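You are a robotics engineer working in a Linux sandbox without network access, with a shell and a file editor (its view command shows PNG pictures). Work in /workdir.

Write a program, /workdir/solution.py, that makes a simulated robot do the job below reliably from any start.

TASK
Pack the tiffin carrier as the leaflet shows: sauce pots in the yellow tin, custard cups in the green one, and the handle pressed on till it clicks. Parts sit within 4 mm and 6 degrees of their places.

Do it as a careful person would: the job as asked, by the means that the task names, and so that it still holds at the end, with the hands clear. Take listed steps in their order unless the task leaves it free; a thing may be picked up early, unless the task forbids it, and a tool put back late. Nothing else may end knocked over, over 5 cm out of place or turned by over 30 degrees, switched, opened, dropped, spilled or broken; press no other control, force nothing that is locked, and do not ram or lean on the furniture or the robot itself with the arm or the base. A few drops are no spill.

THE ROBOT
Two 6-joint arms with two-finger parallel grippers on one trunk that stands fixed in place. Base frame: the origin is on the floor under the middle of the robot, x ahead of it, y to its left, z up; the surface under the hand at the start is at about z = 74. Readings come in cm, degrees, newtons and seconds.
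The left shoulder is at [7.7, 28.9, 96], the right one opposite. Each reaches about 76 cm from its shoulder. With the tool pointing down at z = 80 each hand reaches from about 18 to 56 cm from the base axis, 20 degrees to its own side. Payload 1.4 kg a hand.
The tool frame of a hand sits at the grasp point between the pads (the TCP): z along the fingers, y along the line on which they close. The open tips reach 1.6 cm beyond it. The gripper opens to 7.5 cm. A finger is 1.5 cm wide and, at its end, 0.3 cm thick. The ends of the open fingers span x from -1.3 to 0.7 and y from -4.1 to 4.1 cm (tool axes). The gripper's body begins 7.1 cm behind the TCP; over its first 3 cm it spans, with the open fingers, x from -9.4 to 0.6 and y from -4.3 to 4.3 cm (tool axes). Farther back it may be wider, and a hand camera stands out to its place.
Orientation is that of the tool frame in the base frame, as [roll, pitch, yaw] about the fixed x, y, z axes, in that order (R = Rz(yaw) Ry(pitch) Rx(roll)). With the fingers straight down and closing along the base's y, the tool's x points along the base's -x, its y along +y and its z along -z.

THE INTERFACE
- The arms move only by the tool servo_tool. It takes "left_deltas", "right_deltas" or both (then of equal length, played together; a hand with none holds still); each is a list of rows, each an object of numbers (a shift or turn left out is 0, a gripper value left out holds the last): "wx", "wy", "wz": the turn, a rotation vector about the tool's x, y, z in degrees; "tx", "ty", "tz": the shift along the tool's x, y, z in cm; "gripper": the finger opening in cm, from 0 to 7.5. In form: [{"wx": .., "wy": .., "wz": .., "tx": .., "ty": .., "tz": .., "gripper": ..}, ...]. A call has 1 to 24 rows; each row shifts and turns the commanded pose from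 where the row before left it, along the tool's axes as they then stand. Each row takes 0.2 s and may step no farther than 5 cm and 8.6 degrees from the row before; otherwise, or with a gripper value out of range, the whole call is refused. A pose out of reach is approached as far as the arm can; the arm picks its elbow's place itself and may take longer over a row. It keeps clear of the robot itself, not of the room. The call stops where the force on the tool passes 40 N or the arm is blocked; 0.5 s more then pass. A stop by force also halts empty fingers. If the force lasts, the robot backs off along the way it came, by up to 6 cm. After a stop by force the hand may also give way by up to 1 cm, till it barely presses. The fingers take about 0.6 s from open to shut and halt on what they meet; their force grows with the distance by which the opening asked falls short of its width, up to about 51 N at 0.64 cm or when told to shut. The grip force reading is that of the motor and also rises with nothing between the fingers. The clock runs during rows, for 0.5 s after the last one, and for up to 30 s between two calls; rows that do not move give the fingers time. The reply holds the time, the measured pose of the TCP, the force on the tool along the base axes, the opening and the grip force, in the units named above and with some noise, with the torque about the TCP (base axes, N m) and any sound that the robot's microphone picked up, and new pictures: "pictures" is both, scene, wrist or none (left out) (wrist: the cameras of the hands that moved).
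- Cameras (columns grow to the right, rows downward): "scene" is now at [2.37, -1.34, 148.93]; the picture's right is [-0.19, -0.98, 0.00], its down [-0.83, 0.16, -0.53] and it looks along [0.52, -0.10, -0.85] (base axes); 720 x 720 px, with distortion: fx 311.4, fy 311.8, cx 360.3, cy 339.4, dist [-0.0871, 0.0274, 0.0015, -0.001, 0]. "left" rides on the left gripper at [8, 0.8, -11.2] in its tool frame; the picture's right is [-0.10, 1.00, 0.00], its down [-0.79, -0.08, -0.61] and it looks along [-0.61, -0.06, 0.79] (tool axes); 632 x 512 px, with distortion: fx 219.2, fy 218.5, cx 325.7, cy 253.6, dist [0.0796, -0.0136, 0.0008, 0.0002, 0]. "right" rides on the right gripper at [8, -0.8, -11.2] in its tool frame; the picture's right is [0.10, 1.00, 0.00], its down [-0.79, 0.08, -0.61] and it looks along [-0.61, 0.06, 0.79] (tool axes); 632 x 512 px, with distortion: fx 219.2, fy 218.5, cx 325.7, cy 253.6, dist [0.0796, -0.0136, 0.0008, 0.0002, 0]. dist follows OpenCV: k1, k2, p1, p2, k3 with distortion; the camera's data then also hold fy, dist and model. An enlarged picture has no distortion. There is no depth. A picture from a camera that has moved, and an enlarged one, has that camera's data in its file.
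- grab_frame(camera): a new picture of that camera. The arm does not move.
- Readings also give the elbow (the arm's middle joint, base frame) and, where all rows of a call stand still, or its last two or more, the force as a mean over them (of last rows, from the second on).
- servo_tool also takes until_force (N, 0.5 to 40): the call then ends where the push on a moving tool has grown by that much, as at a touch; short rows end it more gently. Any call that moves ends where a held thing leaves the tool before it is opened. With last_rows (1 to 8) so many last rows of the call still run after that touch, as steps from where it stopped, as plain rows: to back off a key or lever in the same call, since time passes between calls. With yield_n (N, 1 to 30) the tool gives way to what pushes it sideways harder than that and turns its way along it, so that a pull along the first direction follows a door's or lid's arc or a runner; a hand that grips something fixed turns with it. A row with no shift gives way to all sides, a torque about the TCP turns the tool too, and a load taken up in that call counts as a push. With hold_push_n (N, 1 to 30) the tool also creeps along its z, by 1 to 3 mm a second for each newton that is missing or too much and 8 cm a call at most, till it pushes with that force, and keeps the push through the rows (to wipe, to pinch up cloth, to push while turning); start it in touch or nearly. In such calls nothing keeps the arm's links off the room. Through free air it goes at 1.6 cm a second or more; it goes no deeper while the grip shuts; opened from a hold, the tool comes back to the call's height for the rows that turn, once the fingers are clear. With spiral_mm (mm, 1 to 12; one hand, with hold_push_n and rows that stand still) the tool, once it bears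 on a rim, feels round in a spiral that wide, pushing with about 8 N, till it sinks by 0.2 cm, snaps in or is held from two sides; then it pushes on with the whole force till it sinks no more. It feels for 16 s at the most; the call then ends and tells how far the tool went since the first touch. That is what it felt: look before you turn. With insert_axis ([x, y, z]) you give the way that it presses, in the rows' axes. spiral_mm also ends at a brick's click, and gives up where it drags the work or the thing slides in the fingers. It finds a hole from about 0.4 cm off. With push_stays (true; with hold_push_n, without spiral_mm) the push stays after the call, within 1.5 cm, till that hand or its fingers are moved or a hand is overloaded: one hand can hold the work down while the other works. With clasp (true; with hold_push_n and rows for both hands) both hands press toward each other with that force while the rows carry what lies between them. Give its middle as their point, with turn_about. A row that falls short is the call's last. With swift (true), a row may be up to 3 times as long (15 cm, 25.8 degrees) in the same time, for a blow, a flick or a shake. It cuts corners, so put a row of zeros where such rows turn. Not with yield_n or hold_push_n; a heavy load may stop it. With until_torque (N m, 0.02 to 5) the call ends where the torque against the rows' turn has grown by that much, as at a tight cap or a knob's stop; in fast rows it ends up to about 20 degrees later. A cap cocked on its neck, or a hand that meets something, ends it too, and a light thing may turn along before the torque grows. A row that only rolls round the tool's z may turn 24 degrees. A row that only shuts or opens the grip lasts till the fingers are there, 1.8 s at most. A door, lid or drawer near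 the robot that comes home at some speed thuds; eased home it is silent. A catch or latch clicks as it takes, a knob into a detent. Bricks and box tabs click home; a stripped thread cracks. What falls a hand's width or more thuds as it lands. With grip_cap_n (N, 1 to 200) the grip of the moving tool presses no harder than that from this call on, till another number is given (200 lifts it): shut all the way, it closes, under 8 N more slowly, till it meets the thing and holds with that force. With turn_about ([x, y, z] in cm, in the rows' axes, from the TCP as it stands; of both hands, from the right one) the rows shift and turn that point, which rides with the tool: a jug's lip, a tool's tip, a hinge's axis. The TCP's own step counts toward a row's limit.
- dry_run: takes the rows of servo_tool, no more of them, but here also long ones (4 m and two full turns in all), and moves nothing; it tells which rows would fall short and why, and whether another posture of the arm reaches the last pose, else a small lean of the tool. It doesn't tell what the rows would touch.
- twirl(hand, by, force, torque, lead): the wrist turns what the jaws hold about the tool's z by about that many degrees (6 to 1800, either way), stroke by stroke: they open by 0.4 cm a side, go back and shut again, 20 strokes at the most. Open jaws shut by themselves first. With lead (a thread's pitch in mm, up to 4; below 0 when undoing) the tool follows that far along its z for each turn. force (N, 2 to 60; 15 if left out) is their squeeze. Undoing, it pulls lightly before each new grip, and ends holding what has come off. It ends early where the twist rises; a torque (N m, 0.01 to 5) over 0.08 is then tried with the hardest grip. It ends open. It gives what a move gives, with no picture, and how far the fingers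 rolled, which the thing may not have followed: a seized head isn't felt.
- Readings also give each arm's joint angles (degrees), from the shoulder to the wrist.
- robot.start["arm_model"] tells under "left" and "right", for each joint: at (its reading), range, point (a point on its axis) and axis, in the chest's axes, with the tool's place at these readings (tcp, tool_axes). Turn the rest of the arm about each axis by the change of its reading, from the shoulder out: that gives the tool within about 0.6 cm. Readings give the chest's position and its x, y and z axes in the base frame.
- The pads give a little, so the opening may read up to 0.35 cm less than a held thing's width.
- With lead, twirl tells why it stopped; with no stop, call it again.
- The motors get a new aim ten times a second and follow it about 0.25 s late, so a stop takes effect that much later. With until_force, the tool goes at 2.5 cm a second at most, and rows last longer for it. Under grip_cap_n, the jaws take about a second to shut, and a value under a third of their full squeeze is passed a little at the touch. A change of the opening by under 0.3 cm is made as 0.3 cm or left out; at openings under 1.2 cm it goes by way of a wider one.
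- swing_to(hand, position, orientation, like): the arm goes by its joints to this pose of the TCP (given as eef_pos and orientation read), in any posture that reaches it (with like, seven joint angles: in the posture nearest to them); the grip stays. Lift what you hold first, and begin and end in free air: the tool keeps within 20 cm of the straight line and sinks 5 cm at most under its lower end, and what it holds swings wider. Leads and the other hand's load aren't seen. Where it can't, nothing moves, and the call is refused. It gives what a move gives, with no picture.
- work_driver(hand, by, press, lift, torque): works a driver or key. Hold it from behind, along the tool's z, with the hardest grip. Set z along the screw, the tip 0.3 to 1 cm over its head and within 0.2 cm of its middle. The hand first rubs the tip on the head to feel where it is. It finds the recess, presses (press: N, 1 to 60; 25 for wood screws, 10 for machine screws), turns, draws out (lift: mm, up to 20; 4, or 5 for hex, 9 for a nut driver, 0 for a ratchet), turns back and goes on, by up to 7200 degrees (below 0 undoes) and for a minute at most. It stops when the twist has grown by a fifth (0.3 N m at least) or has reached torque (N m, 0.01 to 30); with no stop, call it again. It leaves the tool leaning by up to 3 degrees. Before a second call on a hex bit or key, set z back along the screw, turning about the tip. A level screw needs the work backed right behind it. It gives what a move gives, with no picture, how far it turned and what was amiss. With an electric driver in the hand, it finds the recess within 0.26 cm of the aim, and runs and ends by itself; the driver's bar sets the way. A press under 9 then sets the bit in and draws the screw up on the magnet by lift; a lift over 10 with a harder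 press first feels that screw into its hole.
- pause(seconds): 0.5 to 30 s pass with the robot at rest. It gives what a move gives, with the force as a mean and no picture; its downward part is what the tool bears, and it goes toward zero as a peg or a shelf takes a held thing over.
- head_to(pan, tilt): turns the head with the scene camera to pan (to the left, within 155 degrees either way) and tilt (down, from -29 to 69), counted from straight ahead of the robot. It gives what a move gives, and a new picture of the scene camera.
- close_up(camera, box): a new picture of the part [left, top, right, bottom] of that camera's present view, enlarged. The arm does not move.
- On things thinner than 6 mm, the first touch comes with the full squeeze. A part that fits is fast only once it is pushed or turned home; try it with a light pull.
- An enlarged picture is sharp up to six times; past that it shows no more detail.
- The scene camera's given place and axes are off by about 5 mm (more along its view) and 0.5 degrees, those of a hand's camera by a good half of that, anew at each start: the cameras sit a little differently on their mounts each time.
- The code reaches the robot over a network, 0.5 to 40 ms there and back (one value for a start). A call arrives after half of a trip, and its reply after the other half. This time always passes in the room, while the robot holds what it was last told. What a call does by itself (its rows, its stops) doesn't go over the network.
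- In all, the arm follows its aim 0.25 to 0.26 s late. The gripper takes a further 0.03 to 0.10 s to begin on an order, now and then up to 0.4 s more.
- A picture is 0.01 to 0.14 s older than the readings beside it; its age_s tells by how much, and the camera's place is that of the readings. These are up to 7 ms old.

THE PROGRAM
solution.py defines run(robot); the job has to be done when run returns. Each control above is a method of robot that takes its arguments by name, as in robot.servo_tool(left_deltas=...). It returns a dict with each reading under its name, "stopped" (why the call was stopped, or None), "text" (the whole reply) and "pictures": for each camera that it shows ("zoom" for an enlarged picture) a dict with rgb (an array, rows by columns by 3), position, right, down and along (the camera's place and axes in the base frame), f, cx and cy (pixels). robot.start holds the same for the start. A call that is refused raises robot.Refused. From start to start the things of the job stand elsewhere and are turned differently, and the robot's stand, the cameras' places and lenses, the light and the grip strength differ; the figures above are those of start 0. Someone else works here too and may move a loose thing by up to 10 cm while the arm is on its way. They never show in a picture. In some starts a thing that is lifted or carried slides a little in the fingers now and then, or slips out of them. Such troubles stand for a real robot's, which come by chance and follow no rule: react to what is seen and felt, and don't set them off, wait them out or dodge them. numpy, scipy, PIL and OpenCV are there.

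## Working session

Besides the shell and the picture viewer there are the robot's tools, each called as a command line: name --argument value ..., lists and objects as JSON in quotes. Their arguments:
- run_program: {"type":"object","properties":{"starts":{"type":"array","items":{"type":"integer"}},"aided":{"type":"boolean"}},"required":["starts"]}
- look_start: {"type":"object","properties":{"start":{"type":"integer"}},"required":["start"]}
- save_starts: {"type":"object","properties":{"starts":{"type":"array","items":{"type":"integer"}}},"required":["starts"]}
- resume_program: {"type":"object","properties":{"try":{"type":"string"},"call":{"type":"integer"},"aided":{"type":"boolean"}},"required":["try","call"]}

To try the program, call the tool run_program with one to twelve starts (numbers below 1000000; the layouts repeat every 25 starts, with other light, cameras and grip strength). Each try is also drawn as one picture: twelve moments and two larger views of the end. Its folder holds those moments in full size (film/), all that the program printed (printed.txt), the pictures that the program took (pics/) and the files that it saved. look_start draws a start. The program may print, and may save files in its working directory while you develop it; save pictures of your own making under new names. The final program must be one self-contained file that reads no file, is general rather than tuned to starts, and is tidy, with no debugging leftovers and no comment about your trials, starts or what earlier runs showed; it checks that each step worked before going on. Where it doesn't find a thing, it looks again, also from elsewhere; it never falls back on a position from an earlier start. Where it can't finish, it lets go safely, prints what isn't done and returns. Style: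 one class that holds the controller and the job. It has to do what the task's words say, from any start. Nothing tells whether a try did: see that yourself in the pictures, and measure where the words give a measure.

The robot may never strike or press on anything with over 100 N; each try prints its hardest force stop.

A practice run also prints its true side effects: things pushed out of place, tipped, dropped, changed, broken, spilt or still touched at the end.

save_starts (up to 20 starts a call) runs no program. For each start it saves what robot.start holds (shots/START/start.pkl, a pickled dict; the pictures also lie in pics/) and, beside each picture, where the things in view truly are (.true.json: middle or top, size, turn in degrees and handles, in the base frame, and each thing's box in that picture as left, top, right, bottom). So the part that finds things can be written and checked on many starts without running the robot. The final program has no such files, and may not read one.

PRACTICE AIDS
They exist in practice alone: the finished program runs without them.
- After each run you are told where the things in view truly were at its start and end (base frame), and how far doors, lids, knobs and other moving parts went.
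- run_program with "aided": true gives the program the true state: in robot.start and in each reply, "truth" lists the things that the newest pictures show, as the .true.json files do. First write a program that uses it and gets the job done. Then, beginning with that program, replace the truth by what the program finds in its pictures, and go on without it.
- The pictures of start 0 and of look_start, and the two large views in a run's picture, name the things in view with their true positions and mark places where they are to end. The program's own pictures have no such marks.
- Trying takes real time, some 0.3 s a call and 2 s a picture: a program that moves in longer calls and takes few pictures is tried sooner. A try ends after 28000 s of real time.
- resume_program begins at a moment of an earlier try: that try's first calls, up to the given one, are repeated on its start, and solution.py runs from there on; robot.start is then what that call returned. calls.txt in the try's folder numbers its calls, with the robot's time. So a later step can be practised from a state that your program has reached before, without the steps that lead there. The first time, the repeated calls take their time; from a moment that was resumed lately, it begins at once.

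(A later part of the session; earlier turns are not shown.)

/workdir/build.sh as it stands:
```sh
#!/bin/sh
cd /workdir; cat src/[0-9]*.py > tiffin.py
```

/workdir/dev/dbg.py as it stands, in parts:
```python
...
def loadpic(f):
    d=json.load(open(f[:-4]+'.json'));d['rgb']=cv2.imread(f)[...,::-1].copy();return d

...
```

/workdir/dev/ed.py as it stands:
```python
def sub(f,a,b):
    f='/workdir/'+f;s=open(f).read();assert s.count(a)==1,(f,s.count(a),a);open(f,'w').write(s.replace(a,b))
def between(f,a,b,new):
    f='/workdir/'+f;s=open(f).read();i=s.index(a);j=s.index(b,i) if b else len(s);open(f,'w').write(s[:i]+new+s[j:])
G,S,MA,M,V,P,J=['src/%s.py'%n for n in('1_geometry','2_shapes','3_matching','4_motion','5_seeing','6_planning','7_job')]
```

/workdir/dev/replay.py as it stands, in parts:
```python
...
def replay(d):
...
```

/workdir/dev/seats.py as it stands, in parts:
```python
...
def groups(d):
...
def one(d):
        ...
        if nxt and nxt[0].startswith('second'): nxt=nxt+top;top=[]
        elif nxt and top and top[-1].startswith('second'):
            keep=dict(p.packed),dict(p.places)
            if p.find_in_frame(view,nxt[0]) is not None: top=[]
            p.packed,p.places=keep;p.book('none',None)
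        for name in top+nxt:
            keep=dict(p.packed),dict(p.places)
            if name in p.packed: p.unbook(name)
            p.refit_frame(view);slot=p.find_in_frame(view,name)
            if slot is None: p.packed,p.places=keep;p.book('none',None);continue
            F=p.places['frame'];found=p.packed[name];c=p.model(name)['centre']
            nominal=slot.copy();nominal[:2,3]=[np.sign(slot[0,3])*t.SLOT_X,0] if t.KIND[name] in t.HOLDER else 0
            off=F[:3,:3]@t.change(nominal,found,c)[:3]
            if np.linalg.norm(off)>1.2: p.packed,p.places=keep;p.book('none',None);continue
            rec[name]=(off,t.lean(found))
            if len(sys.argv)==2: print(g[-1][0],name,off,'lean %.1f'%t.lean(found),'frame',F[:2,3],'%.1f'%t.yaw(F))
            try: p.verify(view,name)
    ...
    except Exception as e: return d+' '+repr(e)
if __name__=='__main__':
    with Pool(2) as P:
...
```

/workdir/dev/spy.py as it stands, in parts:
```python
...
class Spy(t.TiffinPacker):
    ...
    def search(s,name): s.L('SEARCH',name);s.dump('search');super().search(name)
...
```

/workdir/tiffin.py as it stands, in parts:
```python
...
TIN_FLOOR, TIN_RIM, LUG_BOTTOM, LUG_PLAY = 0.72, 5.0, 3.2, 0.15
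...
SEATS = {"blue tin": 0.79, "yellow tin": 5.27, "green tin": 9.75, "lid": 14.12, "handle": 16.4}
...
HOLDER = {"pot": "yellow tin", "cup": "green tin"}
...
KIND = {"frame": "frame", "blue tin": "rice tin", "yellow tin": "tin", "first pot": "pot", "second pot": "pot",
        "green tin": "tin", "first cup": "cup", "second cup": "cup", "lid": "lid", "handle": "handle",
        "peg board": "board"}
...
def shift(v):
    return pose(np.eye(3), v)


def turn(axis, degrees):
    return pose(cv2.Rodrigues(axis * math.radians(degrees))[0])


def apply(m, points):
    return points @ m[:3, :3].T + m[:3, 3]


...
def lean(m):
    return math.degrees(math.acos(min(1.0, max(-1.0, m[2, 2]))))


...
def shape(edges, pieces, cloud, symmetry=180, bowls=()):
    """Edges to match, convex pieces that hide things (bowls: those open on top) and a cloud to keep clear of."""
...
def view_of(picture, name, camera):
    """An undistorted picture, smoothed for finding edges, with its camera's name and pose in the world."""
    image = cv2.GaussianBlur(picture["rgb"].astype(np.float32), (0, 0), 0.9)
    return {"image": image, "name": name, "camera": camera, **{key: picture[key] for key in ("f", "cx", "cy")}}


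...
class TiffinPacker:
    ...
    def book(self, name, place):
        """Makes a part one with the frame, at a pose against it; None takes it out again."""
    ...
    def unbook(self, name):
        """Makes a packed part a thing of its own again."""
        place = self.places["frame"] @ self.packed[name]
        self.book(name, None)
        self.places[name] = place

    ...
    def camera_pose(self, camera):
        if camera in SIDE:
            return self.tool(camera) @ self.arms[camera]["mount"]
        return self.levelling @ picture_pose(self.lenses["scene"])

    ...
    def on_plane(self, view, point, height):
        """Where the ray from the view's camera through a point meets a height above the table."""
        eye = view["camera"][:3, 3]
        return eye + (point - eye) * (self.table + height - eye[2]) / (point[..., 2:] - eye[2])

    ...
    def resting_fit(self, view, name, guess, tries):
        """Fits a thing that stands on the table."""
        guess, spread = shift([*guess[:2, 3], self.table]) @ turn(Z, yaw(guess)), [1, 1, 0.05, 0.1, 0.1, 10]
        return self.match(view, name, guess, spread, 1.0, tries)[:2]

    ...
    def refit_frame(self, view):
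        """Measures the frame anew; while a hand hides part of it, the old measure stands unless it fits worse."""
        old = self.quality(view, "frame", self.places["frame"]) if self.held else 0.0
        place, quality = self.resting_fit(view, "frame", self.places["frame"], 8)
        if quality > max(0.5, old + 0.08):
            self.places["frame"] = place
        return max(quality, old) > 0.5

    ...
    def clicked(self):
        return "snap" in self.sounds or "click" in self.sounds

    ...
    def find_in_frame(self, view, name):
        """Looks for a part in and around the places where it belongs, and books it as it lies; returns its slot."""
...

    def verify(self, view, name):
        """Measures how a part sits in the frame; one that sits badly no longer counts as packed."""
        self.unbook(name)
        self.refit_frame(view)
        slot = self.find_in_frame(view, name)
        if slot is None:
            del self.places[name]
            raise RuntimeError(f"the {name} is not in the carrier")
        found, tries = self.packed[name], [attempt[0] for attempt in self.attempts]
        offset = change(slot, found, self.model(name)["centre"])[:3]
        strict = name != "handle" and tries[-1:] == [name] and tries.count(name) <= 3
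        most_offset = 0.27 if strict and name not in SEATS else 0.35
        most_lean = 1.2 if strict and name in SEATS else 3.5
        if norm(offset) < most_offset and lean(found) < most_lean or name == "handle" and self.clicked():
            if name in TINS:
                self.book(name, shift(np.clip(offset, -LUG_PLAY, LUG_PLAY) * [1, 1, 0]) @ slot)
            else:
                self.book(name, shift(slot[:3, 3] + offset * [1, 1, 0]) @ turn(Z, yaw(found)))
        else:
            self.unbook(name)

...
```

View /tmp/m.png

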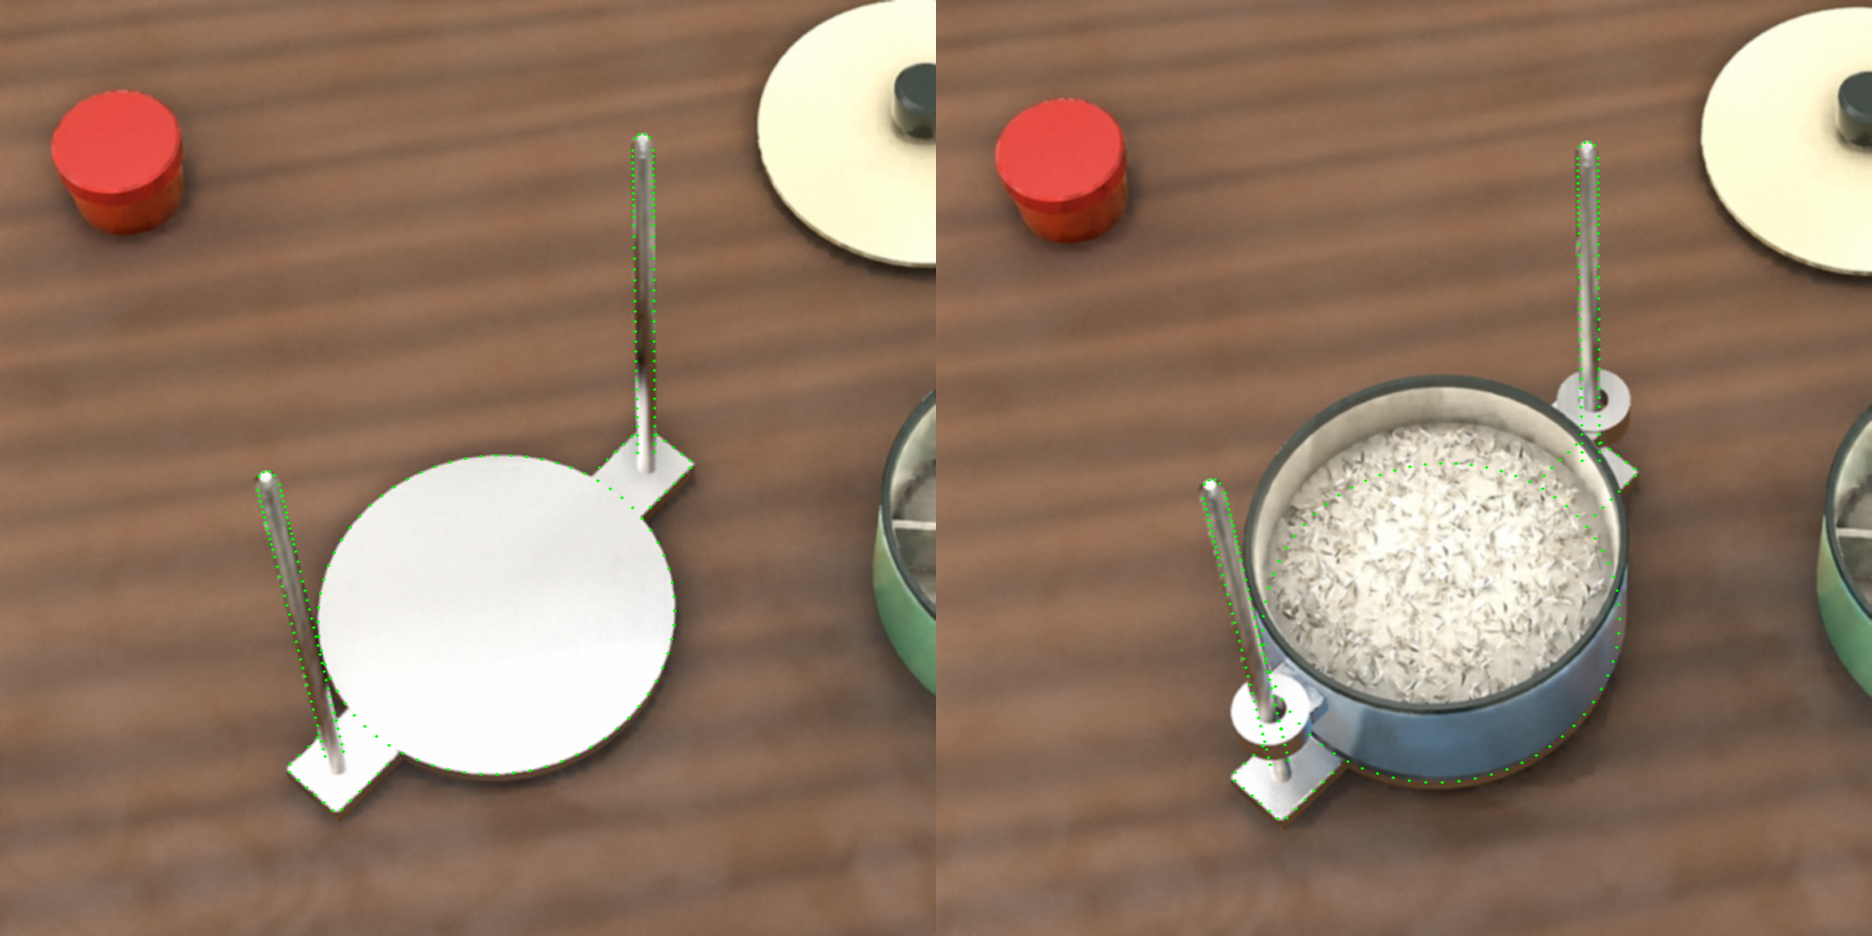

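```bash
cd /workdir; cat > /tmp/b.py <<'E'
import re,glob,numpy as np
np.set_printoptions(precision=2,suppress=True,linewidth=200)
for d in sorted(sum([glob.glob('runs/%s_start*'%a) for a in ('035','038','041','042','043','045')],[])):
    L=open(d+'/log.txt').read().splitlines();seq=[];prev=None
    for l in L:
        m=re.search(r'SURVEY.*frame \[(.*?)\]',l)
        if m: prev=np.array(m[1].split(),float)[:2]
        m=re.search(r's PACKED (.*?) \[',l)
        if m and prev is not None: seq.append((m[1],prev))
    if not seq: continue
    base=seq[0][1];dev=np.array([np.linalg.norm(p-base) for _,p in seq])
    hand=[re.search(r'PACKED handle \[(.*?)\]',l) for l in L];hand=[np.array(h[1].split(),float)[:2] for h in hand if h]
    print(d[5:],'drift',dev.max().round(2),seq[dev.argmax()][0],'handle',hand[-1] if hand else None) if dev.max()>0.15 or (hand and np.linalg.norm(hand[-1])>0.13) else None
E
python3 /tmp/b.py; cat dev/spy.py | head -120
```

```text
035_start25 drift 0.1 first pot handle [-0.12 -0.14]
035_start26 drift 0.22 first cup handle [0.18 0.05]
035_start27 drift 0.22 lid handle [0.11 0.13]
035_start30 drift 0.22 green tin handle [-0.12 -0.09]
035_start79 drift 0.1 yellow tin handle [-0.17 -0.22]
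035_start81 drift 0.22 lid handle [0.07 0.11]
038_start53 drift 0.2 first cup handle [0.05 0.03]
041_start52 drift 0.2 handle handle [-0.    0.06]
041_start55 drift 0.2 yellow tin handle [-0.03 -0.05]
041_start83 drift 0.22 lid handle [0.07 0.04]
041_start84 drift 0.2 green tin handle [ 0.03 -0.01]
042_start104 drift 0.22 green tin handle [-0.03 -0.02]
042_start75 drift 0.2 handle handle [-0.03 -0.02]
042_start9 drift 0.2 handle handle [ 0.02 -0.  ]
043_start100 drift 0.22 first pot handle [ 0.02 -0.02]
043_start101 drift 0.2 green tin handle [-0.02  0.03]
043_start104 drift 0.22 green tin handle [-0.02 -0.04]
043_start105 drift 0.22 lid handle [-0.04 -0.02]
043_start107 drift 0.22 green tin handle [-0.02 -0.01]
045_start43 drift 0.2 lid handle [ 0.05 -0.  ]
"""Debug wrapper: logs what the packer does, compares with the truth, keeps overlays."""
from dbg import *
import traceback, os
class Rob:
    def __init__(s,robot): s.robot=robot;s.start=robot.start;s.Refused=robot.Refused;s.truth=robot.start.get('truth',[]);s.n=0
    def __getattr__(s,k):
        f=getattr(s.robot,k)
        def g(**kw):
            r=f(**kw);s.n+=1
            if r.get('truth'): s.truth=r['truth']
            for l in r['text'].split('\n'):
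                if any(w in l.lower() for w in('sound','click','thud','hear','out of reach')): LOG('   TEXT',l[:200])
            return r
        return g
F=[None]
def LOG(*a):
    if F[0] is None: F[0]=open('log.txt','w')
    print(*a,file=F[0],flush=True)
def rel(name,truth):
    f=[x for x in truth if x['name']=='carrier frame']
    if not f: return ''
    F=np.linalg.inv(t.shift([*f[0]['centre'][:2],74])@t.turn(t.Z,f[0]['yaw']))
    return [(t.apply(F,np.array(x['centre'])).round(2).tolist(),x['tilt']) for x in truth if x['name']==TRUE.get(name,name) and np.linalg.norm(t.apply(F,np.array(x['centre']))[:2])<8]
class Spy(t.TiffinPacker):
    def __init__(s,robot):
        super().__init__(Rob(robot));s.k=0;s.keep=[]
    def L(s,*a): LOG('%3d %5.0fs'%(s.robot.n,s.reply['clock']),*a)
    def match(s,view,name,guess,spread,radius,tries=20):
        o=super().match(view,name,guess,spread,radius,tries)
        if getattr(s,'quiet',None) is not None: s.quiet.append((t.lean(o[0]),float(o[1])));return o
        if tries<20 and view['image'].shape[1]>900: return o
        s.note(view,name,guess,o)
        if o[1]<.55:
            import gzip;lite=lambda m:{k:v for k,v in m.items() if k in('solids','bowls','centre','size')}
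            pickle.dump((dict(image=cv2.imencode('.png',view['image'].round().astype(np.uint8))[1],**{k:view[k] for k in('camera','f','cx','cy')}),name,s.model(name),guess,spread,radius,[(lite(m),p) for m,p in s.blockers(name)],o),gzip.open('m%03d.pkz'%s.k,'wb',1))
        return o
    def note(s,view,name,guess,o):
        s.k+=1;cam='scene' if view['camera'][2,3]>140 else 'hand'
        s.L('  fit#%d %s %s q%.2f d'%(s.k,cam,name,o[1]),t.change(guess,o[0],s.model(name)['centre']).round(2),versus(s,name,o[0],s.robot.truth)[len(name):] if cam=='scene' else '')
        bl=s.blockers(name)
        cv2.imwrite('f%03d.jpg'%s.k,overlay(view,[(s.model(name),o[0],bl,(255,0,255))])[...,::-1])
        if name.split()[-1] in getattr(s,'KEEP',()): pickle.dump((dict(image=cv2.imencode('.png',view['image'].round().astype(np.uint8))[1],**{k:view[k] for k in('camera','f','cx','cy')}),name,guess,o,[(None,p) for m,p in bl],s.robot.truth),open('f%03d.pkl'%s.k,'wb'))
    def refit_frame(s,view):
        b=s.places['frame'];o=super().refit_frame(view)
        if s.held and s.places['frame'] is not b: s.L('  FRAME MOVED',t.change(b,s.places['frame']).round(2))
        return o
    def wiggle(s,goal):
        n=s.robot.n;super().wiggle(goal);s.L('WIGGLE',s.held['name'],s.robot.n-n-1)
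    def misses(s,slot):
        o=super().misses(slot);s.L('  MISS',o[0].round(2),o[1].round(2),'z %.1f'%slot[2,3]);return o
    def find_small(s,view,top,name):
        s.quiet=[];super().find_small(view,top,name);qs,s.quiet=s.quiet,None
        if name in s.places:
            w=s.places[name];s.k+=1;c=t.apply(w,s.model(name)['centre']);g=min([x for x in s.robot.truth if x['name']==TRUE[name]],key=lambda x:np.linalg.norm(c-x['centre']),default=None)
            s.L('SMALL#%d'%s.k,name,c.round(1),'lean %.0f'%t.lean(w),'best q by stance',[max([round(q,2) for l,q in qs if a<=l<b],default=0) for a,b in((0,40),(40,140),(140,181))],'true',g and (g['centre'],g['tilt']))
            u,v=t.pixels(view,t.apply(t.inv(view['camera']),c[None]))[0].astype(int);im=overlay(view,[(s.model(name),w,s.blockers(name),(255,0,255))],4)
            cv2.imwrite('f%03d.jpg'%s.k,im[max(4*v-180,0):4*v+180,max(4*u-180,0):4*u+180,::-1])
    def attempt(s,step):
        def logged():
            try: step()
            except Exception as e:
                s.L('TROUBLE',e);s.dump('trouble')
                if type(e) is not RuntimeError: LOG(traceback.format_exc())
                raise
        import io,contextlib
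        with contextlib.redirect_stdout(io.StringIO()): return super().attempt(logged)
    def follow(s,hand,path,**o):
        a=s.arms[hand];b=(a['aim'].copy(),a['way'].copy(),s.read_joints(hand))
        try: super().follow(hand,path,**o)
        finally: s.keep.append((s.robot.n,hand,s.held and s.held['name'],len(path),b,np.array(path),(a['aim'].copy(),a['way'].copy(),s.read_joints(hand))))
    def learn(s,hand,*a):
        super().learn(hand,*a);s.L('     err',hand[0],s.arms[hand]['error'].round(1))
    def settle(s,hand,end,tol,*a):
        n=s.robot.n;b=t.change(s.tool(hand),end);super().settle(hand,end,tol,*a);s.L('  settle',s.robot.n-n,'from',b.round(2),'to',t.change(s.tool(hand),end).round(2),'fr',s.arms[hand]['friction'].round(1))
    def go_straight(s,hand,end,step=1.0,**o):
        super().go_straight(hand,end,step,**o)
        if step!=1.5: s.L('  straight rest',t.change(s.tool(hand),end).round(2),'open',s.reply[hand+'_opening'],'grip',s.reply[hand+'_finger_force'])
    def travel(s,hand,end,*a):
        t0=time.time();super().travel(hand,end,*a);s.L('  travel',hand,end[:3,3].round(1),'rest',t.change(s.tool(hand),end).round(1),'q',s.read_joints(hand).round(0))
    def dump(s,tag,*extra):
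        d={k:v for k,v in s.__dict__.items() if k not in('robot','shapes','bodies','keep')};d['reply']={k:v for k,v in s.reply.items() if k!='pictures'}
        d['lenses']={k:dict(v,rgb=np.zeros_like(v['rgb'][...,:1],dtype=bool)) for k,v in s.lenses.items()}
        import gzip;pickle.dump((d,extra),gzip.open('s%03d_%s.pkz'%(s.robot.n,tag.replace(' ','_')),'wb'))
    def plan(s,name,goals):
        s.dump(name,name,goals);t0=time.process_time();o=super().plan(name,goals);tool=o[2]['place']@o[1]['tool']
        s.L('PLAN',name,o[0],'grasp',o[1]['tool'][:3,3].round(1),'lean %.0f'%(180-t.lean(tool)),'direct' if o[3] is goals else 'relay',o[3][0][:3,3].round(1),'yaw %.0f'%t.yaw(o[3][0]),'cost %.1f %.1fs'%(o[2]['cost'],time.process_time()-t0));return o
    def survey(s):
        super().survey();s.L('SURVEY missing',s.missing(),'table %.2f'%s.table,'; '.join(versus(s,n,w,s.robot.truth) for n,w in s.standing() if n in('frame','handle')))
    def find_in_frame(s,view,name):
        o=super().find_in_frame(view,name);s.lean=None if o is None else t.lean(s.packed[name]);return o
    def verify(s,view,name):
        super().verify(view,name)
        s.L('PACKED' if name in s.packed else 'NOT PACKED',name,t.change(np.eye(4),s.packed[name] if name in s.packed else t.inv(s.places['frame'])@s.places.get(name,s.places['frame']))[:3].round(2),'lean %.1f'%s.lean,'true',rel(name,s.robot.truth))
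    def aim(s,hand,aims,**o):
        super().aim(hand,aims,**o)
        if getattr(s,'pressing',0): s.L('  push',s.tool(hand)[:3,3].round(2),'lead',(s.arms[hand]['aim']-s.read_joints(hand)).round(1),'F',s.reply[hand+'_contact_force'],s.reply[hand+'_wrist_torque'])
    def press(s):
        s.dump('press');s.L('PRESS');s.pressing=1
        try: super().press()
        finally: s.pressing=0
    def search(s,name): s.L('SEARCH',name);s.dump('search');super().search(name)
def run(robot,cls=Spy):
    p=cls(robot)
    try: p.run()
    except Exception: LOG(traceback.format_exc());print(traceback.format_exc()[-300:])
    pickle.dump(p.keep,open('moves.pkl','wb'));print('packed',len(p.packed))
```

```bash
cd /workdir/dev; cat > bare.py <<'E'
"""How far the frame's own edges put it from the fit of the whole stack, at each inspection."""
from seats import *
def bare(p,view):
    packed,places=dict(p.packed),dict(p.places);F=p.places['frame']
    for n in packed: p.unbook(n)
    pl,q=p.resting_fit(view,'frame',F,8)
    p.packed,p.places=packed,places;p.book('none',None)
    return (pl-F)[:2,3],q
def one(d):
    p=replay(d);p.places={'frame':p.places['frame']};out=[]
    gs=groups(d)[2:]
    for g in gs:
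        view=t.view_of(loadpic(g[-1][1].replace('.json','.png')),'scene',p.camera_pose('scene'))
        if not p.packed:
            old=p.places['frame'];pl,q=p.resting_fit(view,'frame',old,8)
            if q<0.7:
                c=view['camera'];mid=p.on_plane(view,t.apply(c,np.array([(view['image'].shape[1]/2-view['cx'])/view['f'],(view['image'].shape[0]/2-view['cy'])/view['f'],1])),8.)
                pl,q=max([(pl,q)]+[p.resting_fit(view,'frame',t.shift(mid+[dx,0,0])@t.turn(t.Z,a),2) for a in range(100,160,5) for dx in(-1,0,1,2)],key=lambda x:x[1])
            p.places['frame']=pl
        p.refit_frame(view)
        for name in [n for n in t.STEPS if n not in p.packed][:1]:
            keep=dict(p.packed),dict(p.places)
            slot=p.find_in_frame(view,name)
            if slot is None or np.linalg.norm((p.packed[name]-slot)[:3,3])>0.8: p.packed,p.places=keep;p.book('none',None);continue
            try: p.verify(view,name)
            except RuntimeError: pass
            if name not in p.packed: p.packed,p.places=keep;p.book('none',None);continue
            p.refit_frame(view)
            dl,q=bare(p,view);out.append((len(p.packed),*dl,q))
    h=p.places['frame'][:2,:2]@p.packed['handle'][:2,3] if 'handle' in p.packed else None
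    return d[-9:],np.array(out),h
if __name__=='__main__':
    R=[]
    with Pool(2) as P:
        for n,o,h in P.imap(one,sys.argv[1:]):
            print(n,' '.join('%+.0f%+.0f'%(100*r[1],100*r[2]) for r in o),'minq %.2f'%o[:,3].min(),'h',h,flush=True);R.append(o)
    R=np.vstack(R)
    for k in range(1,10): r=R[R[:,0]==k];print(k,len(r),np.median(r[:,1:],axis=0),r[:,1:3].std(0))
E
OMP_NUM_THREADS=1 timeout 575 python3 bare.py ../runs/047_start* ../runs/048_start* 2>&1 | tail -34
```

```text
_start200 -0-0 -0+0 +1+0 +0+2 +1+2 +1+1 +1+1 -2+2 +0+5 minq 0.62 h [ 0.06 -0.01]
_start202 +0-0 +1+1 -10+4 -9-1 -9+5 -10+2 -10+4 -11+2 -5+4 minq 0.53 h [-0.08 -0.01]
_start203 -0+0 -2-1 -3+1 +2-2 +1+0 +1-0 +1+0 -2-0 -1+0 minq 0.74 h [ 0.06 -0.07]
_start206 -0-0 +2+2 +2+2 +0+7 +1+1 +4+1 +3+2 +0+2 +2+0 minq 0.52 h [0.14 0.01]
_start207 -0-0 +0+2 -4-1 -4+0 -1+1 -1+2 +1+3 -5+2 +1+4 minq 0.60 h [0.06 0.04]
_start209 -0+0 +1+0 +13-10 +15-7 +3+3 +3+3 +3+3 +1+2 +2+1 minq 0.68 h [ 0.09 -0.03]
_start211 +0-0 -1+0 -1+0 -1+0 -0+0 -0+0 -0-2 -2-2 -4-3 minq 0.61 h [0.02 0.03]
_start212 +0-0 -1+1 +3+11 +2+11 +1+5 -0+5 +0+5 -2+5 -2+4 minq 0.56 h [-0.02  0.08]
_start215 -0-0 +0+2 -2+0 +17-21 +15-17 +15-18 +15-18 +14-17 +17-17 minq 0.62 h [ 0.21 -0.22]
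_start218 -0-0 -0-0 +0-1 -9-0 -2+0 -2-0 -2-0 -5-1 -5-2 minq 0.60 h [0.01 0.05]
_start221 +0-0 +0+2 -0+1 -1+3 -1+2 +2+4 -1+2 -4+3 +6+9 minq 0.63 h [-0.02  0.04]
_start224 -0+0 -0+2 -1+2 +1+2 -0+2 -0+2 -0+1 -0+2 -1-0 minq 0.57 h [ 0.06 -0.01]
start5001 -0-0 +0+0 -0+1 -0+1 -2+0 -2+0 -1-0 -3+0 -3-1 minq 0.62 h [0.04 0.03]
start5004 -0-0 +2+2 +1+2 +1+2 +0+3 -0+3 +0+3 -3+2 -3-2 minq 0.50 h [-0.05  0.01]
start5005 +0+0 -3-1 +10-9 +9-9 -2+2 -2+3 -1+2 -3+2 -1+3 minq 0.63 h [0.01 0.01]
start5008 -0-0 -0+1 +1+1 -8+2 -9+1 -9+1 -8+1 -12+1 -13+0 minq 0.60 h [-0.1  -0.01]
start5010 +0-0 +0+1 +4+5 +4+5 +2+3 +2+3 +2+3 +1+3 +0+2 minq 0.62 h [0.12 0.07]
start5013 -0-0 +1+2 +12-2 +12-1 +13-1 +13-0 +12-1 +11+1 +36+20 minq 0.59 h [0.17 0.03]
start5014 +0-0 +0-0 +12-4 +12-3 +5+0 +6+0 +6+1 +3+1 +3-0 minq 0.65 h [0.1  0.02]
start5016 -0+0 +2+0 +2+1 +2+1 +4-0 +4-0 +4+0 +2+2 +1+0 minq 0.54 h [0.09 0.05]
start5017 -0-0 -1+1 -1+1 -1+1 -0+2 -0+1 -0+1 -3+1 +7+6 minq 0.59 h [ 0.07 -0.03]
start5018 -0-0 -1+0 +2-9 -4-5 -1-1 -1-2 -1-2 -2-1 -4-3 minq 0.57 h [ 0.01 -0.03]
start5019 -0-0 +1+2 +1+1 -4+1 -2+0 -1+0 -1+0 -3+1 -1-1 minq 0.63 h [-0.01  0.01]
start5023 -0-0 +0+1 -0+1 +1+1 +1+1 +1+0 +5+1 -0+1 +2+2 minq 0.60 h [ 0.1  -0.01]
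1 24 [-0.  -0.   0.7] [0. 0.]
2 24 [0.   0.01 0.7 ] [0.01 0.01]
3 24 [0.01 0.01 0.69] [0.05 0.04]
4 24 [0.01 0.01 0.69] [0.07 0.06]
5 24 [-0.    0.01  0.66] [0.05 0.04]
6 24 [-0.    0.01  0.66] [0.05 0.04]
7 24 [0.   0.01 0.67] [0.05 0.04]
8 24 [-0.02  0.01  0.64] [0.05 0.04]
9 24 [-0.    0.    0.62] [0.09 0.06]
```

```bash
cd /workdir; cp solution.py dev/solution_046.py; python3 - <<'E'
import glob
d='runs/047_start215'
zs=[int(z.split('/')[-1].split('_')[0]) for z in sorted(glob.glob(d+'/pics/*_zoom.png'))]
cs=[l.split()[0] for l in open(d+'/calls.txt') if 'close_up' in l]
print(len(zs),len(cs),{z:c for z,c in zip(zs,cs) if z in(362,414,565)})
E
cat > solution.py <<'E'
def run(robot):
    for thing in robot.head_to(pan=-12, tilt=58)["truth"]:
        if any(word in thing["name"] for word in ("pot", "cup", "tin", "frame")):
            print(thing["name"], thing["centre"], thing["yaw"], thing["tilt"])
E
```

```text
292 292 {362: '328', 414: '377', 565: '522'}
```

resume_program --try "047_start215" --call 377 --aided true

```text
start 215: the program ran to its end; ended at 434 s after 1 calls; force stops 0; side effects: none; picture: runs/049_start215/film.png
truly, at the start (base frame, cm): carrier frame middle [35.0, -2.5, 82.8], turned 85.0 degrees; blue tin middle [39.2, 20.2, 76.5], turned -96.0 degrees; yellow tin middle [61.5, 39.0, 76.5], turned -114.0 degrees; green tin middle [38.0, -21.4, 76.5], turned 163.0 degrees; sauce pot middle [57.9, 15.5, 75.4], turned -118.0 degrees; sauce pot middle [59.0, 4.6, 75.4], turned 123.0 degrees; custard cup middle [53.7, -51.3, 75.4], turned -67.0 degrees; custard cup middle [31.7, -38.2, 75.3], turned -105.0 degrees; cream lid middle [55.2, -21.9, 75.6], turned -12.0 degrees; carrier handle middle [58.4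, -42.7, 74.9], turned -144.0 degrees; peg board middle [50.1, -38.5, 75.1], turned -64.0 degrees
truly, at the end (base frame, cm): carrier frame middle [40.4, -4.5, 82.8], turned 126.0 degrees; blue tin middle [40.3, -4.5, 77.3], turned -54.0 degrees; yellow tin middle [40.2, -4.5, 81.8], turned 126.0 degrees; green tin middle [38.0, -21.4, 76.5], turned 163.0 degrees; sauce pot middle [41.8, -6.6, 81.4], turned -85.0 degrees; sauce pot middle [38.6, -2.3, 81.4], turned -172.0 degrees; custard cup middle [53.7, -51.3, 75.4], turned -67.0 degrees; custard cup middle [31.7, -38.2, 75.3], turned -105.0 degrees; cream lid middle [55.2, -21.9, 75.6], turned -12.0 degrees; carrier handle middle [58.4, -42.7, 74.9], turned -144.0 degrees; peg board middle [50.1, -38.5, 75.1], turned -64.0 degrees
carrier frame [40.4, -4.5, 82.8] 126.0 0
blue tin [40.3, -4.5, 77.3] -54.0 0
yellow tin [40.2, -4.5, 81.8] 126.0 0
green tin [38.0, -21.4, 76.5] 163.0 0
sauce pot [41.8, -6.6, 81.4] -85.0 0
sauce pot [38.6, -2.3, 81.4] -172.0 0
custard cup [53.7, -51.3, 75.4] -67.0 0
custard cup [31.7, -38.2, 75.3] -105.0 0
```

resume_program --try "047_start215" --call 522 --aided true

```text
start 215: the program ran to its end; ended at 613 s after 1 calls; force stops 0; side effects: none; picture: runs/050_start215/film.png
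truly, at the start (base frame, cm): carrier frame middle [35.0, -2.5, 82.8], turned 85.0 degrees; blue tin middle [39.2, 20.2, 76.5], turned -96.0 degrees; yellow tin middle [61.5, 39.0, 76.5], turned -114.0 degrees; green tin middle [38.0, -21.4, 76.5], turned 163.0 degrees; sauce pot middle [57.9, 15.5, 75.4], turned -118.0 degrees; sauce pot middle [59.0, 4.6, 75.4], turned 123.0 degrees; custard cup middle [53.7, -51.3, 75.4], turned -67.0 degrees; custard cup middle [31.7, -38.2, 75.3], turned -105.0 degrees; cream lid middle [55.2, -21.9, 75.6], turned -12.0 degrees; carrier handle middle [58.4, -42.7, 74.9], turned -144.0 degrees; peg board middle [50.1, -38.5, 75.1], turned -64.0 degrees
truly, at the end (base frame, cm): carrier frame middle [40.4, -4.5, 82.8], turned 126.0 degrees; blue tin middle [40.3, -4.5, 77.3], turned -54.0 degrees; yellow tin middle [40.2, -4.5, 81.8], turned 126.0 degrees; green tin middle [40.3, -4.5, 86.3], turned 126.0 degrees; custard cup middle [38.8, -2.2, 85.8], turned 160.0 degrees; custard cup middle [42.0, -6.6, 85.8], turned 37.0 degrees; cream lid middle [55.2, -21.9, 75.6], turned -12.0 degrees; carrier handle middle [58.4, -42.7, 74.9], turned -144.0 degrees; peg board middle [50.1, -38.5, 75.1], turned -64.0 degrees
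carrier frame [40.4, -4.5, 82.8] 126.0 0
blue tin [40.3, -4.5, 77.3] -54.0 0
yellow tin [40.2, -4.5, 81.8] 126.0 0
green tin [40.3, -4.5, 86.3] 126.0 0
custard cup [38.8, -2.2, 85.8] 160.0 0
custard cup [42.0, -6.6, 85.8] 37.0 0
```

```bash
cd /workdir; cat > /tmp/e.py <<'E'
import sys;sys.path.insert(0,'/workdir/dev')
from ed import *
sub(J,'''    def verify(self, view, name):
        """Measures how a part sits in the frame; one that sits badly no longer counts as packed."""
        self.unbook(name)
        self.refit_frame(view)
        slot''','''    def measure_play(self, view):
        """Finds the frame by its own edges and books its load anew, since a touch shifts tins on the rods."""
        packed, frame = self.packed, self.places["frame"]
        for name in packed:
            self.unbook(name)
        own, quality = self.resting_fit(view, "frame", frame, 8)
        way = (inv(frame) @ own)[:3, 3] * [1, 1, 0]
        moved = shift(way) if quality > 0.45 and norm(way) < 3 * LUG_PLAY else np.eye(4)
        self.places["frame"] = frame @ moved
        for name, place in packed.items():
            self.book(name, inv(moved) @ place)

    def verify(self, view, name):
        """Measures how a part sits in the frame and in its tin; one that sits badly no longer counts as packed."""
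        self.unbook(name)
        self.refit_frame(view)
        if name != "handle":
            self.measure_play(view)
        slot''')
sub(J,'''        strict = name != "handle" and tries[-1:] == [name] and tries.count(name) <= 3
        most_offset = 0.27 if strict and name not in SEATS else 0.35
        most_lean = 1.2 if strict and name in SEATS else 3.5
        if norm(offset) < most_offset and lean(found) < most_lean or name == "handle" and self.clicked():
''','''        half_play = self.packed[HOLDER[KIND[name]]][:3, 3] * [0.5, 0.5, 0] if KIND[name] in HOLDER else 0.0
        distance = max(norm(offset + half_play), norm(offset - half_play))
        strict = name != "handle" and tries[-1:] == [name] and tries.count(name) <= 3
        most_distance = 0.3 if strict and name not in SEATS else 0.35
        most_lean = 1.2 if strict and name in SEATS else 3.5
        if distance < most_distance and lean(found) < most_lean or name == "handle" and self.clicked():
''')
E
python3 /tmp/e.py; ./build.sh; awk 'length>120' tiffin.py; grep -n "def change" -A8 tiffin.py | head -24; cd dev; sed -i 's/p.refit_frame(view);slot=p.find_in_frame(view,name)/p.refit_frame(view);(name!="handle") and p.measure_play(view);slot=p.find_in_frame(view,name)/' seats.py; OMP_NUM_THREADS=1 timeout 500 python3 seats.py ../runs/047_start215 ../runs/047_start218 ../runs/047_start209 ../runs/047_start212 ../runs/048_start5013 ../runs/048_start5005 ../runs/048_start5008 ../runs/047_start202
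```

```text
74:def change(a, b, point=np.zeros(3)):
75-    """Shift of a body's point and turn of the body, in world axes, from pose a to pose b."""
76-    spin = Rotation.from_matrix(b[:3, :3] @ a[:3, :3].T).as_rotvec(degrees=True)
77-    return np.r_[apply(b, point) - apply(a, point), spin]
78-
79-
80:def changed(a, step, point=np.zeros(3)):
81-    """The pose that lies this change away from a."""
82-    pivot = apply(a, point)
83-    return shift(pivot + step[:3]) @ turn(step[3:], 1) @ shift(-pivot) @ a
84-
85-
86-def yaw(m):
87-    return math.degrees(math.atan2(m[1, 0], m[0, 0]))
88-
047_start215 yaw 126 B(0.01,-0.10) Y(0.18,-0.10) p(-0.19,0.08) p(-0.18,0.58) G(-0.04,0.08) c(-0.01,0.13) c(-0.11,0.08) l(0.01,-0.02) h(-0.08,-0.05) | worst 0.61 lean 2.7
047_start218 yaw 148 B(0.11,0.04) Y(0.04,-0.02) p(0.17,-0.17) p(-0.02,0.06) G(0.14,-0.03) c(0.22,-0.17) c(0.06,0.02) l(0.21,-0.07) h(-0.04,0.06) | worst 0.28 lean 3.5
047_start209 yaw 116 B(0.05,0.12) Y(-0.02,0.13) p(-0.15,0.09) p(-0.10,-0.07) G(-0.10,0.02) c(0.06,-0.21) c(-0.13,-0.10) l(0.01,-0.10) h(-0.03,0.02) | worst 0.22 lean 2.6
047_start212 yaw 124 B(0.08,0.02) Y(0.13,-0.07) p(0.11,-0.16) p(0.14,-0.18) G(0.05,-0.10) c(0.09,-0.03) c(0.00,-0.12) l(0.19,-0.11) h(-0.06,0.00) | worst 0.23 lean 2.7
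48_start5013 yaw 135 B(0.12,-0.01) Y(0.02,0.08) p(-0.03,0.10) p(0.12,-0.00) G(0.02,0.02) c(0.07,-0.14) c(-0.04,0.01) l(0.18,-0.09) h(-0.02,0.01) | worst 0.20 lean 2.6
48_start5005 yaw 120 B(-0.04,0.15) Y(0.06,0.03) p(0.12,0.03) p(-0.02,-0.07) G(0.10,-0.11) c(0.25,-0.07) c(0.03,-0.15) l(0.20,-0.22) h(-0.07,-0.04) | worst 0.29 lean 2.7
48_start5008 yaw 128 B(0.04,0.16) Y(-0.01,0.04) p(0.08,-0.06) p(0.22,-0.01) G(0.11,-0.03) c(0.03,-0.04) c(0.03,-0.01) l(0.24,0.08) h(-0.04,0.01) | worst 0.25 lean 2.8
047_start202 yaw 115 B(-0.11,-0.03) Y(0.01,-0.12) p(0.03,0.06) p(-0.10,0.02) G(0.07,-0.04) c(0.05,0.00) c(0.13,-0.10) l(0.08,-0.08) h(-0.06,0.15) | worst 0.16 lean 2.4
```

```bash
cd /workdir; cp dev/wrapper.py solution.py; cat solution.py
```

```text
import sys; sys.path.insert(0,'/workdir/dev')
from spy import *
```

run_program --starts '[215,209,5013,100,111,76,57,218]' --aided true

```text
start 215: the program ran to its end; ended at 766 s after 663 calls; force stops 0; side effects: none; picture: runs/051_start215/film.png
truly, at the start (base frame, cm): carrier frame middle [35.0, -2.5, 82.8], turned 85.0 degrees; blue tin middle [39.2, 20.2, 76.5], turned -96.0 degrees; yellow tin middle [61.5, 39.0, 76.5], turned -114.0 degrees; green tin middle [38.0, -21.4, 76.5], turned 163.0 degrees; sauce pot middle [57.9, 15.5, 75.4], turned -118.0 degrees; sauce pot middle [59.0, 4.6, 75.4], turned 123.0 degrees; custard cup middle [53.7, -51.3, 75.4], turned -67.0 degrees; custard cup middle [31.7, -38.2, 75.3], turned -105.0 degrees; cream lid middle [55.2, -21.9, 75.6], turned -12.0 degrees; carrier handle middle [58.4, -42.7, 74.9], turned -144.0 degrees; peg board middle [50.1, -38.5, 75.1], turned -64.0 degrees
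truly, at the end (base frame, cm): carrier frame middle [37.9, -0.7, 82.8], turned 132.0 degrees; blue tin middle [38.1, -0.8, 77.3], turned -48.0 degrees; yellow tin middle [38.1, -0.7, 81.8], turned 132.0 degrees; green tin middle [38.0, -0.6, 86.3], turned 132.0 degrees; sauce pot middle [39.6, -2.5, 81.4], turned 144.0 degrees; cream lid middle [38.0, -0.5, 89.7], turned 15.0 degrees; carrier handle middle [37.9, -0.7, 93.2], turned 132.0 degrees; peg board middle [50.1, -38.5, 75.1], turned -64.0 degrees
The tiffin carrier is packed.
packed 9

start 209: the program ran to its end; ended at 679 s after 565 calls; force stops 0; side effects: none; picture: runs/051_start209/film.png
truly, at the start (base frame, cm): carrier frame middle [41.7, -13.8, 82.8], turned 150.0 degrees; blue tin middle [33.4, 7.6, 76.5], turned -9.0 degrees; yellow tin middle [50.6, 6.0, 76.5], turned -93.0 degrees; green tin middle [33.1, -34.5, 76.5], turned 83.0 degrees; sauce pot middle [33.2, 22.3, 75.4], turned 123.0 degrees; sauce pot middle [43.1, 19.4, 75.4], turned 161.0 degrees; custard cup middle [35.9, -61.9, 75.3], turned -74.0 degrees; custard cup middle [27.1, -48.1, 75.3], turned 168.0 degrees; cream lid middle [47.4, -33.0, 75.6], turned -80.0 degrees; carrier handle middle [63.2, -41.1, 75.3], turned -80.0 degrees; peg board middle [54.1, -48.1, 75.1], turned -90.0 degrees
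truly, at the end (base frame, cm): carrier frame middle [44.8, -11.2, 82.8], turned 115.0 degrees; blue tin middle [44.9, -11.3, 77.3], turned -65.0 degrees; yellow tin middle [44.8, -11.2, 81.8], turned -64.0 degrees; green tin middle [44.8, -11.2, 86.3], turned 116.0 degrees; sauce pot middle [45.9, -13.6, 81.4], turned 156.0 degrees; sauce pot middle [43.5, -8.8, 81.4], turned 4.0 degrees; cream lid middle [44.7, -11.2, 89.7], turned -54.0 degrees; carrier handle middle [44.8, -11.2, 93.2], turned 115.0 degrees
The tiffin carrier is packed.
packed 9

start 5013: the program ran to its end; ended at 1074 s after 878 calls; force stops 0; side effects: none; picture: runs/051_start5013/film.png
truly, at the start (base frame, cm): carrier frame middle [32.7, -0.3, 82.8], turned 123.0 degrees; blue tin middle [29.9, 27.1, 76.5], turned -80.0 degrees; yellow tin middle [48.9, 27.5, 76.5], turned -115.0 degrees; green tin middle [33.2, -21.7, 76.5], turned -66.0 degrees; sauce pot middle [46.2, 46.8, 75.4], turned 32.0 degrees; sauce pot middle [30.7, 43.0, 75.4], turned -62.0 degrees; custard cup middle [52.1, -41.9, 75.3], turned 14.0 degrees; custard cup middle [62.7, -35.3, 75.3], turned -17.0 degrees; cream lid middle [51.1, -3.4, 75.6], turned -34.0 degrees; carrier handle middle [42.7, -40.7, 74.9], turned 46.0 degrees; peg board middle [52.0, -26.0, 75.1], turned -90.0 degrees; leaflet middle [75.3, 9.8, 87.3], turned -91.0 degrees
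truly, at the end (base frame, cm): carrier frame middle [36.0, 0.0, 82.8], turned 135.0 degrees; blue tin middle [36.2, -0.1, 77.3], turned -45.0 degrees; yellow tin middle [36.2, -0.1, 81.8], turned 135.0 degrees; green tin middle [36.2, -0.1, 86.3], turned -45.0 degrees; sauce pot middle [34.3, 1.9, 81.4], turned -29.0 degrees; sauce pot middle [38.1, -1.9, 81.4], turned -7.0 degrees; custard cup middle [34.3, 2.0, 85.8], turned -95.0 degrees; custard cup middle [38.0, -1.8, 85.8], turned 125.0 degrees; cream lid middle [36.3, -0.1, 89.7], turned -20.0 degrees; carrier handle middle [36.0, 0.0, 93.2], turned 135.0 degrees
The tiffin carrier is packed.
packed 9

start 100: the program ran to its end; ended at 782 s after 650 calls; force stops 0; side effects: none; picture: runs/051_start100/film.png
truly, at the start (base frame, cm): carrier frame middle [52.9, -10.4, 82.8], turned -91.0 degrees; blue tin middle [37.3, 4.7, 76.5], turned -93.0 degrees; yellow tin middle [58.4, 9.3, 76.5], turned -112.0 degrees; green tin middle [34.0, -17.1, 76.5], turned 77.0 degrees; sauce pot middle [39.2, 32.4, 75.4], turned -88.0 degrees; sauce pot middle [45.0, 22.3, 75.4], turned 9.0 degrees; custard cup middle [50.7, -58.1, 75.3], turned 162.0 degrees; custard cup middle [42.5, -50.2, 75.3], turned -115.0 degrees; cream lid middle [55.1, -27.2, 75.6], turned 86.0 degrees; carrier handle middle [37.6, -40.8, 74.9], turned 148.0 degrees; peg board middle [57.0, -41.0, 75.1], turned -90.0 degrees
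truly, at the end (base frame, cm): carrier frame middle [46.6, -11.9, 82.8], turned -66.0 degrees; blue tin middle [46.5, -11.9, 77.3], turned -65.0 degrees; yellow tin middle [46.5, -11.8, 81.8], turned -66.0 degrees; green tin middle [46.6, -11.8, 86.3], turned 114.0 degrees; sauce pot middle [45.4, -9.3, 81.4], turned 75.0 degrees; sauce pot middle [47.7, -14.2, 81.4], turned -70.0 degrees; custard cup middle [45.5, -9.5, 85.8], turned -114.0 degrees; cream lid middle [46.5, -11.9, 89.7], turned 110.0 degrees; carrier handle middle [46.6, -11.9, 93.2], turned 114.0 degrees
The tiffin carrier is packed.
packed 9

start 111: the program ran to its end; ended at 622 s after 531 calls; force stops 0; side effects: none; picture: runs/051_start111/film.png
truly, at the start (base frame, cm): carrier frame middle [36.8, 1.3, 82.8], turned -10.0 degrees; blue tin middle [36.9, 23.7, 76.5], turned 4.0 degrees; yellow tin middle [55.2, 15.2, 76.5], turned 67.0 degrees; green tin middle [33.2, -19.3, 76.5], turned -101.0 degrees; sauce pot middle [25.9, 39.7, 75.4], turned -177.0 degrees; sauce pot middle [41.8, 41.7, 75.4], turned 26.0 degrees; custard cup middle [29.2, -43.0, 75.3], turned -82.0 degrees; custard cup middle [48.7, -41.2, 75.3], turned 42.0 degrees; cream lid middle [57.4, -18.7, 75.6], turned 134.0 degrees; carrier handle middle [56.3, -3.0, 74.9], turned 4.0 degrees; peg board middle [52.0, -31.0, 75.1], turned -90.0 degrees
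truly, at the end (base frame, cm): carrier frame middle [36.2, 0.2, 82.8], turned -47.0 degrees; blue tin middle [36.2, 0.1, 77.3], turned -46.0 degrees; yellow tin middle [36.2, 0.2, 81.8], turned 134.0 degrees; green tin middle [36.2, 0.1, 86.3], turned -46.0 degrees; sauce pot middle [34.4, 2.0, 81.4], turned 76.0 degrees; sauce pot middle [38.2, -1.8, 81.4], turned 100.0 degrees; custard cup middle [34.3, 2.3, 85.8], turned 56.0 degrees; cream lid middle [36.3, 0.3, 89.7], turned 163.0 degrees; carrier handle middle [36.2, 0.2, 93.2], turned 134.0 degrees
The tiffin carrier is packed.
packed 9

start 76: the program ran to its end; ended at 813 s after 661 calls; force stops 0; side effects: none; picture: runs/051_start76/film.png
truly, at the start (base frame, cm): carrier frame middle [44.2, -7.7, 82.8], turned 178.0 degrees; blue tin middle [32.9, 12.2, 76.5], turned 17.0 degrees; yellow tin middle [52.4, 11.8, 76.5], turned 76.0 degrees; green tin middle [34.0, -24.0, 76.5], turned -90.0 degrees; sauce pot middle [50.9, 27.8, 75.4], turned 101.0 degrees; sauce pot middle [50.9, 34.9, 75.4], turned -148.0 degrees; custard cup middle [31.6, -36.2, 75.3], turned 119.0 degrees; custard cup middle [24.2, -22.9, 75.3], turned 66.0 degrees; cream lid middle [49.3, -22.2, 75.6], turned 76.0 degrees; carrier handle middle [49.0, -45.9, 75.8], turned -105.0 degrees; peg board middle [51.9, -38.2, 75.1], turned -63.0 degrees
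truly, at the end (base frame, cm): carrier frame middle [44.3, -6.6, 82.8], turned 120.0 degrees; blue tin middle [44.3, -6.7, 77.3], turned -60.0 degrees; yellow tin middle [44.3, -6.6, 81.8], turned -59.0 degrees; green tin middle [44.2, -6.6, 86.3], turned -60.0 degrees; sauce pot middle [42.8, -4.4, 81.4], turned -64.0 degrees; sauce pot middle [45.8, -8.8, 81.4], turned -162.0 degrees; custard cup middle [43.1, -4.3, 85.8], turned 69.0 degrees; custard cup middle [45.5, -8.9, 85.8], turned 175.0 degrees; cream lid middle [44.3, -6.7, 89.7], turned 90.0 degrees; carrier handle middle [44.3, -6.6, 93.2], turned 120.0 degrees
The tiffin carrier is packed.
packed 9

start 57: the program ran to its end; ended at 724 s after 603 calls; force stops 0; side effects: none; picture: runs/051_start57/film.png
truly, at the start (base frame, cm): carrier frame middle [48.0, -5.0, 82.8], turned -90.0 degrees; blue tin middle [41.8, 15.2, 76.5], turned 89.0 degrees; yellow tin middle [60.1, 35.1, 76.5], turned 147.0 degrees; green tin middle [35.1, -10.0, 76.5], turned -88.0 degrees; sauce pot middle [40.7, 41.3, 75.4], turned -179.0 degrees; sauce pot middle [33.0, 29.5, 75.4], turned -143.0 degrees; custard cup middle [39.0, -30.7, 75.3], turned -18.0 degrees; custard cup middle [48.9, -48.7, 75.3], turned -162.0 degrees; cream lid middle [51.8, -21.4, 75.6], turned 91.0 degrees; carrier handle middle [63.0, -47.7, 75.5], turned -61.0 degrees; peg board middle [62.6, -38.9, 75.1], turned -128.0 degrees
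truly, at the end (base frame, cm): carrier frame middle [48.4, -5.6, 82.8], turned -60.0 degrees; blue tin middle [48.5, -5.7, 77.3], turned 120.0 degrees; yellow tin middle [48.4, -5.6, 81.8], turned 119.0 degrees; green tin middle [48.4, -5.6, 86.3], turned -60.0 degrees; sauce pot middle [47.2, -3.3, 81.4], turned -6.0 degrees; sauce pot middle [49.8, -8.1, 81.4], turned -141.0 degrees; custard cup middle [49.7, -7.9, 85.8], turned 15.0 degrees; custard cup middle [47.0, -3.4, 85.8], turned -23.0 degrees; cream lid middle [48.5, -5.6, 89.7], turned 106.0 degrees; carrier handle middle [48.4, -5.6, 93.2], turned 119.0 degrees
The tiffin carrier is packed.
packed 9

start 218: the program ran to its end; ended at 434 s after 435 calls; force stops 0; side effects: none; picture: runs/051_start218/film.png
truly, at the start (base frame, cm): carrier frame middle [38.9, -1.1, 82.8], turned -33.0 degrees; blue tin middle [58.0, -1.5, 76.5], turned -86.0 degrees; yellow tin middle [62.5, 15.0, 76.5], turned -171.0 degrees; green tin middle [40.0, -20.1, 76.5], turned -25.0 degrees; sauce pot middle [42.3, 32.5, 75.4], turned -20.0 degrees; sauce pot middle [53.0, 39.9, 75.4], turned -8.0 degrees; custard cup middle [34.9, -36.2, 75.3], turned 43.0 degrees; custard cup middle [37.6, -55.8, 75.3], turned -116.0 degrees; cream lid middle [60.9, -22.6, 75.6], turned -130.0 degrees; carrier handle middle [57.1, -45.5, 75.6], turned 54.0 degrees; peg board middle [59.5, -39.1, 75.1], turned -115.0 degrees
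truly, at the end (base frame, cm): carrier frame middle [38.9, -1.1, 82.8], turned -33.0 degrees; blue tin middle [39.1, -1.1, 77.3], turned -33.0 degrees; yellow tin middle [39.0, -1.0, 81.8], turned 147.0 degrees; green tin middle [39.0, -1.1, 86.3], turned -32.0 degrees; sauce pot middle [36.8, 0.3, 81.4], turned -53.0 degrees; sauce pot middle [41.3, -2.5, 81.4], turned -56.0 degrees; custard cup middle [41.2, -2.6, 85.8], turned -154.0 degrees; cream lid middle [39.0, -1.1, 89.7], turned -90.0 degrees; carrier handle middle [57.1, -45.5, 75.6], turned 54.0 degrees
Not done: handle
packed 8
```

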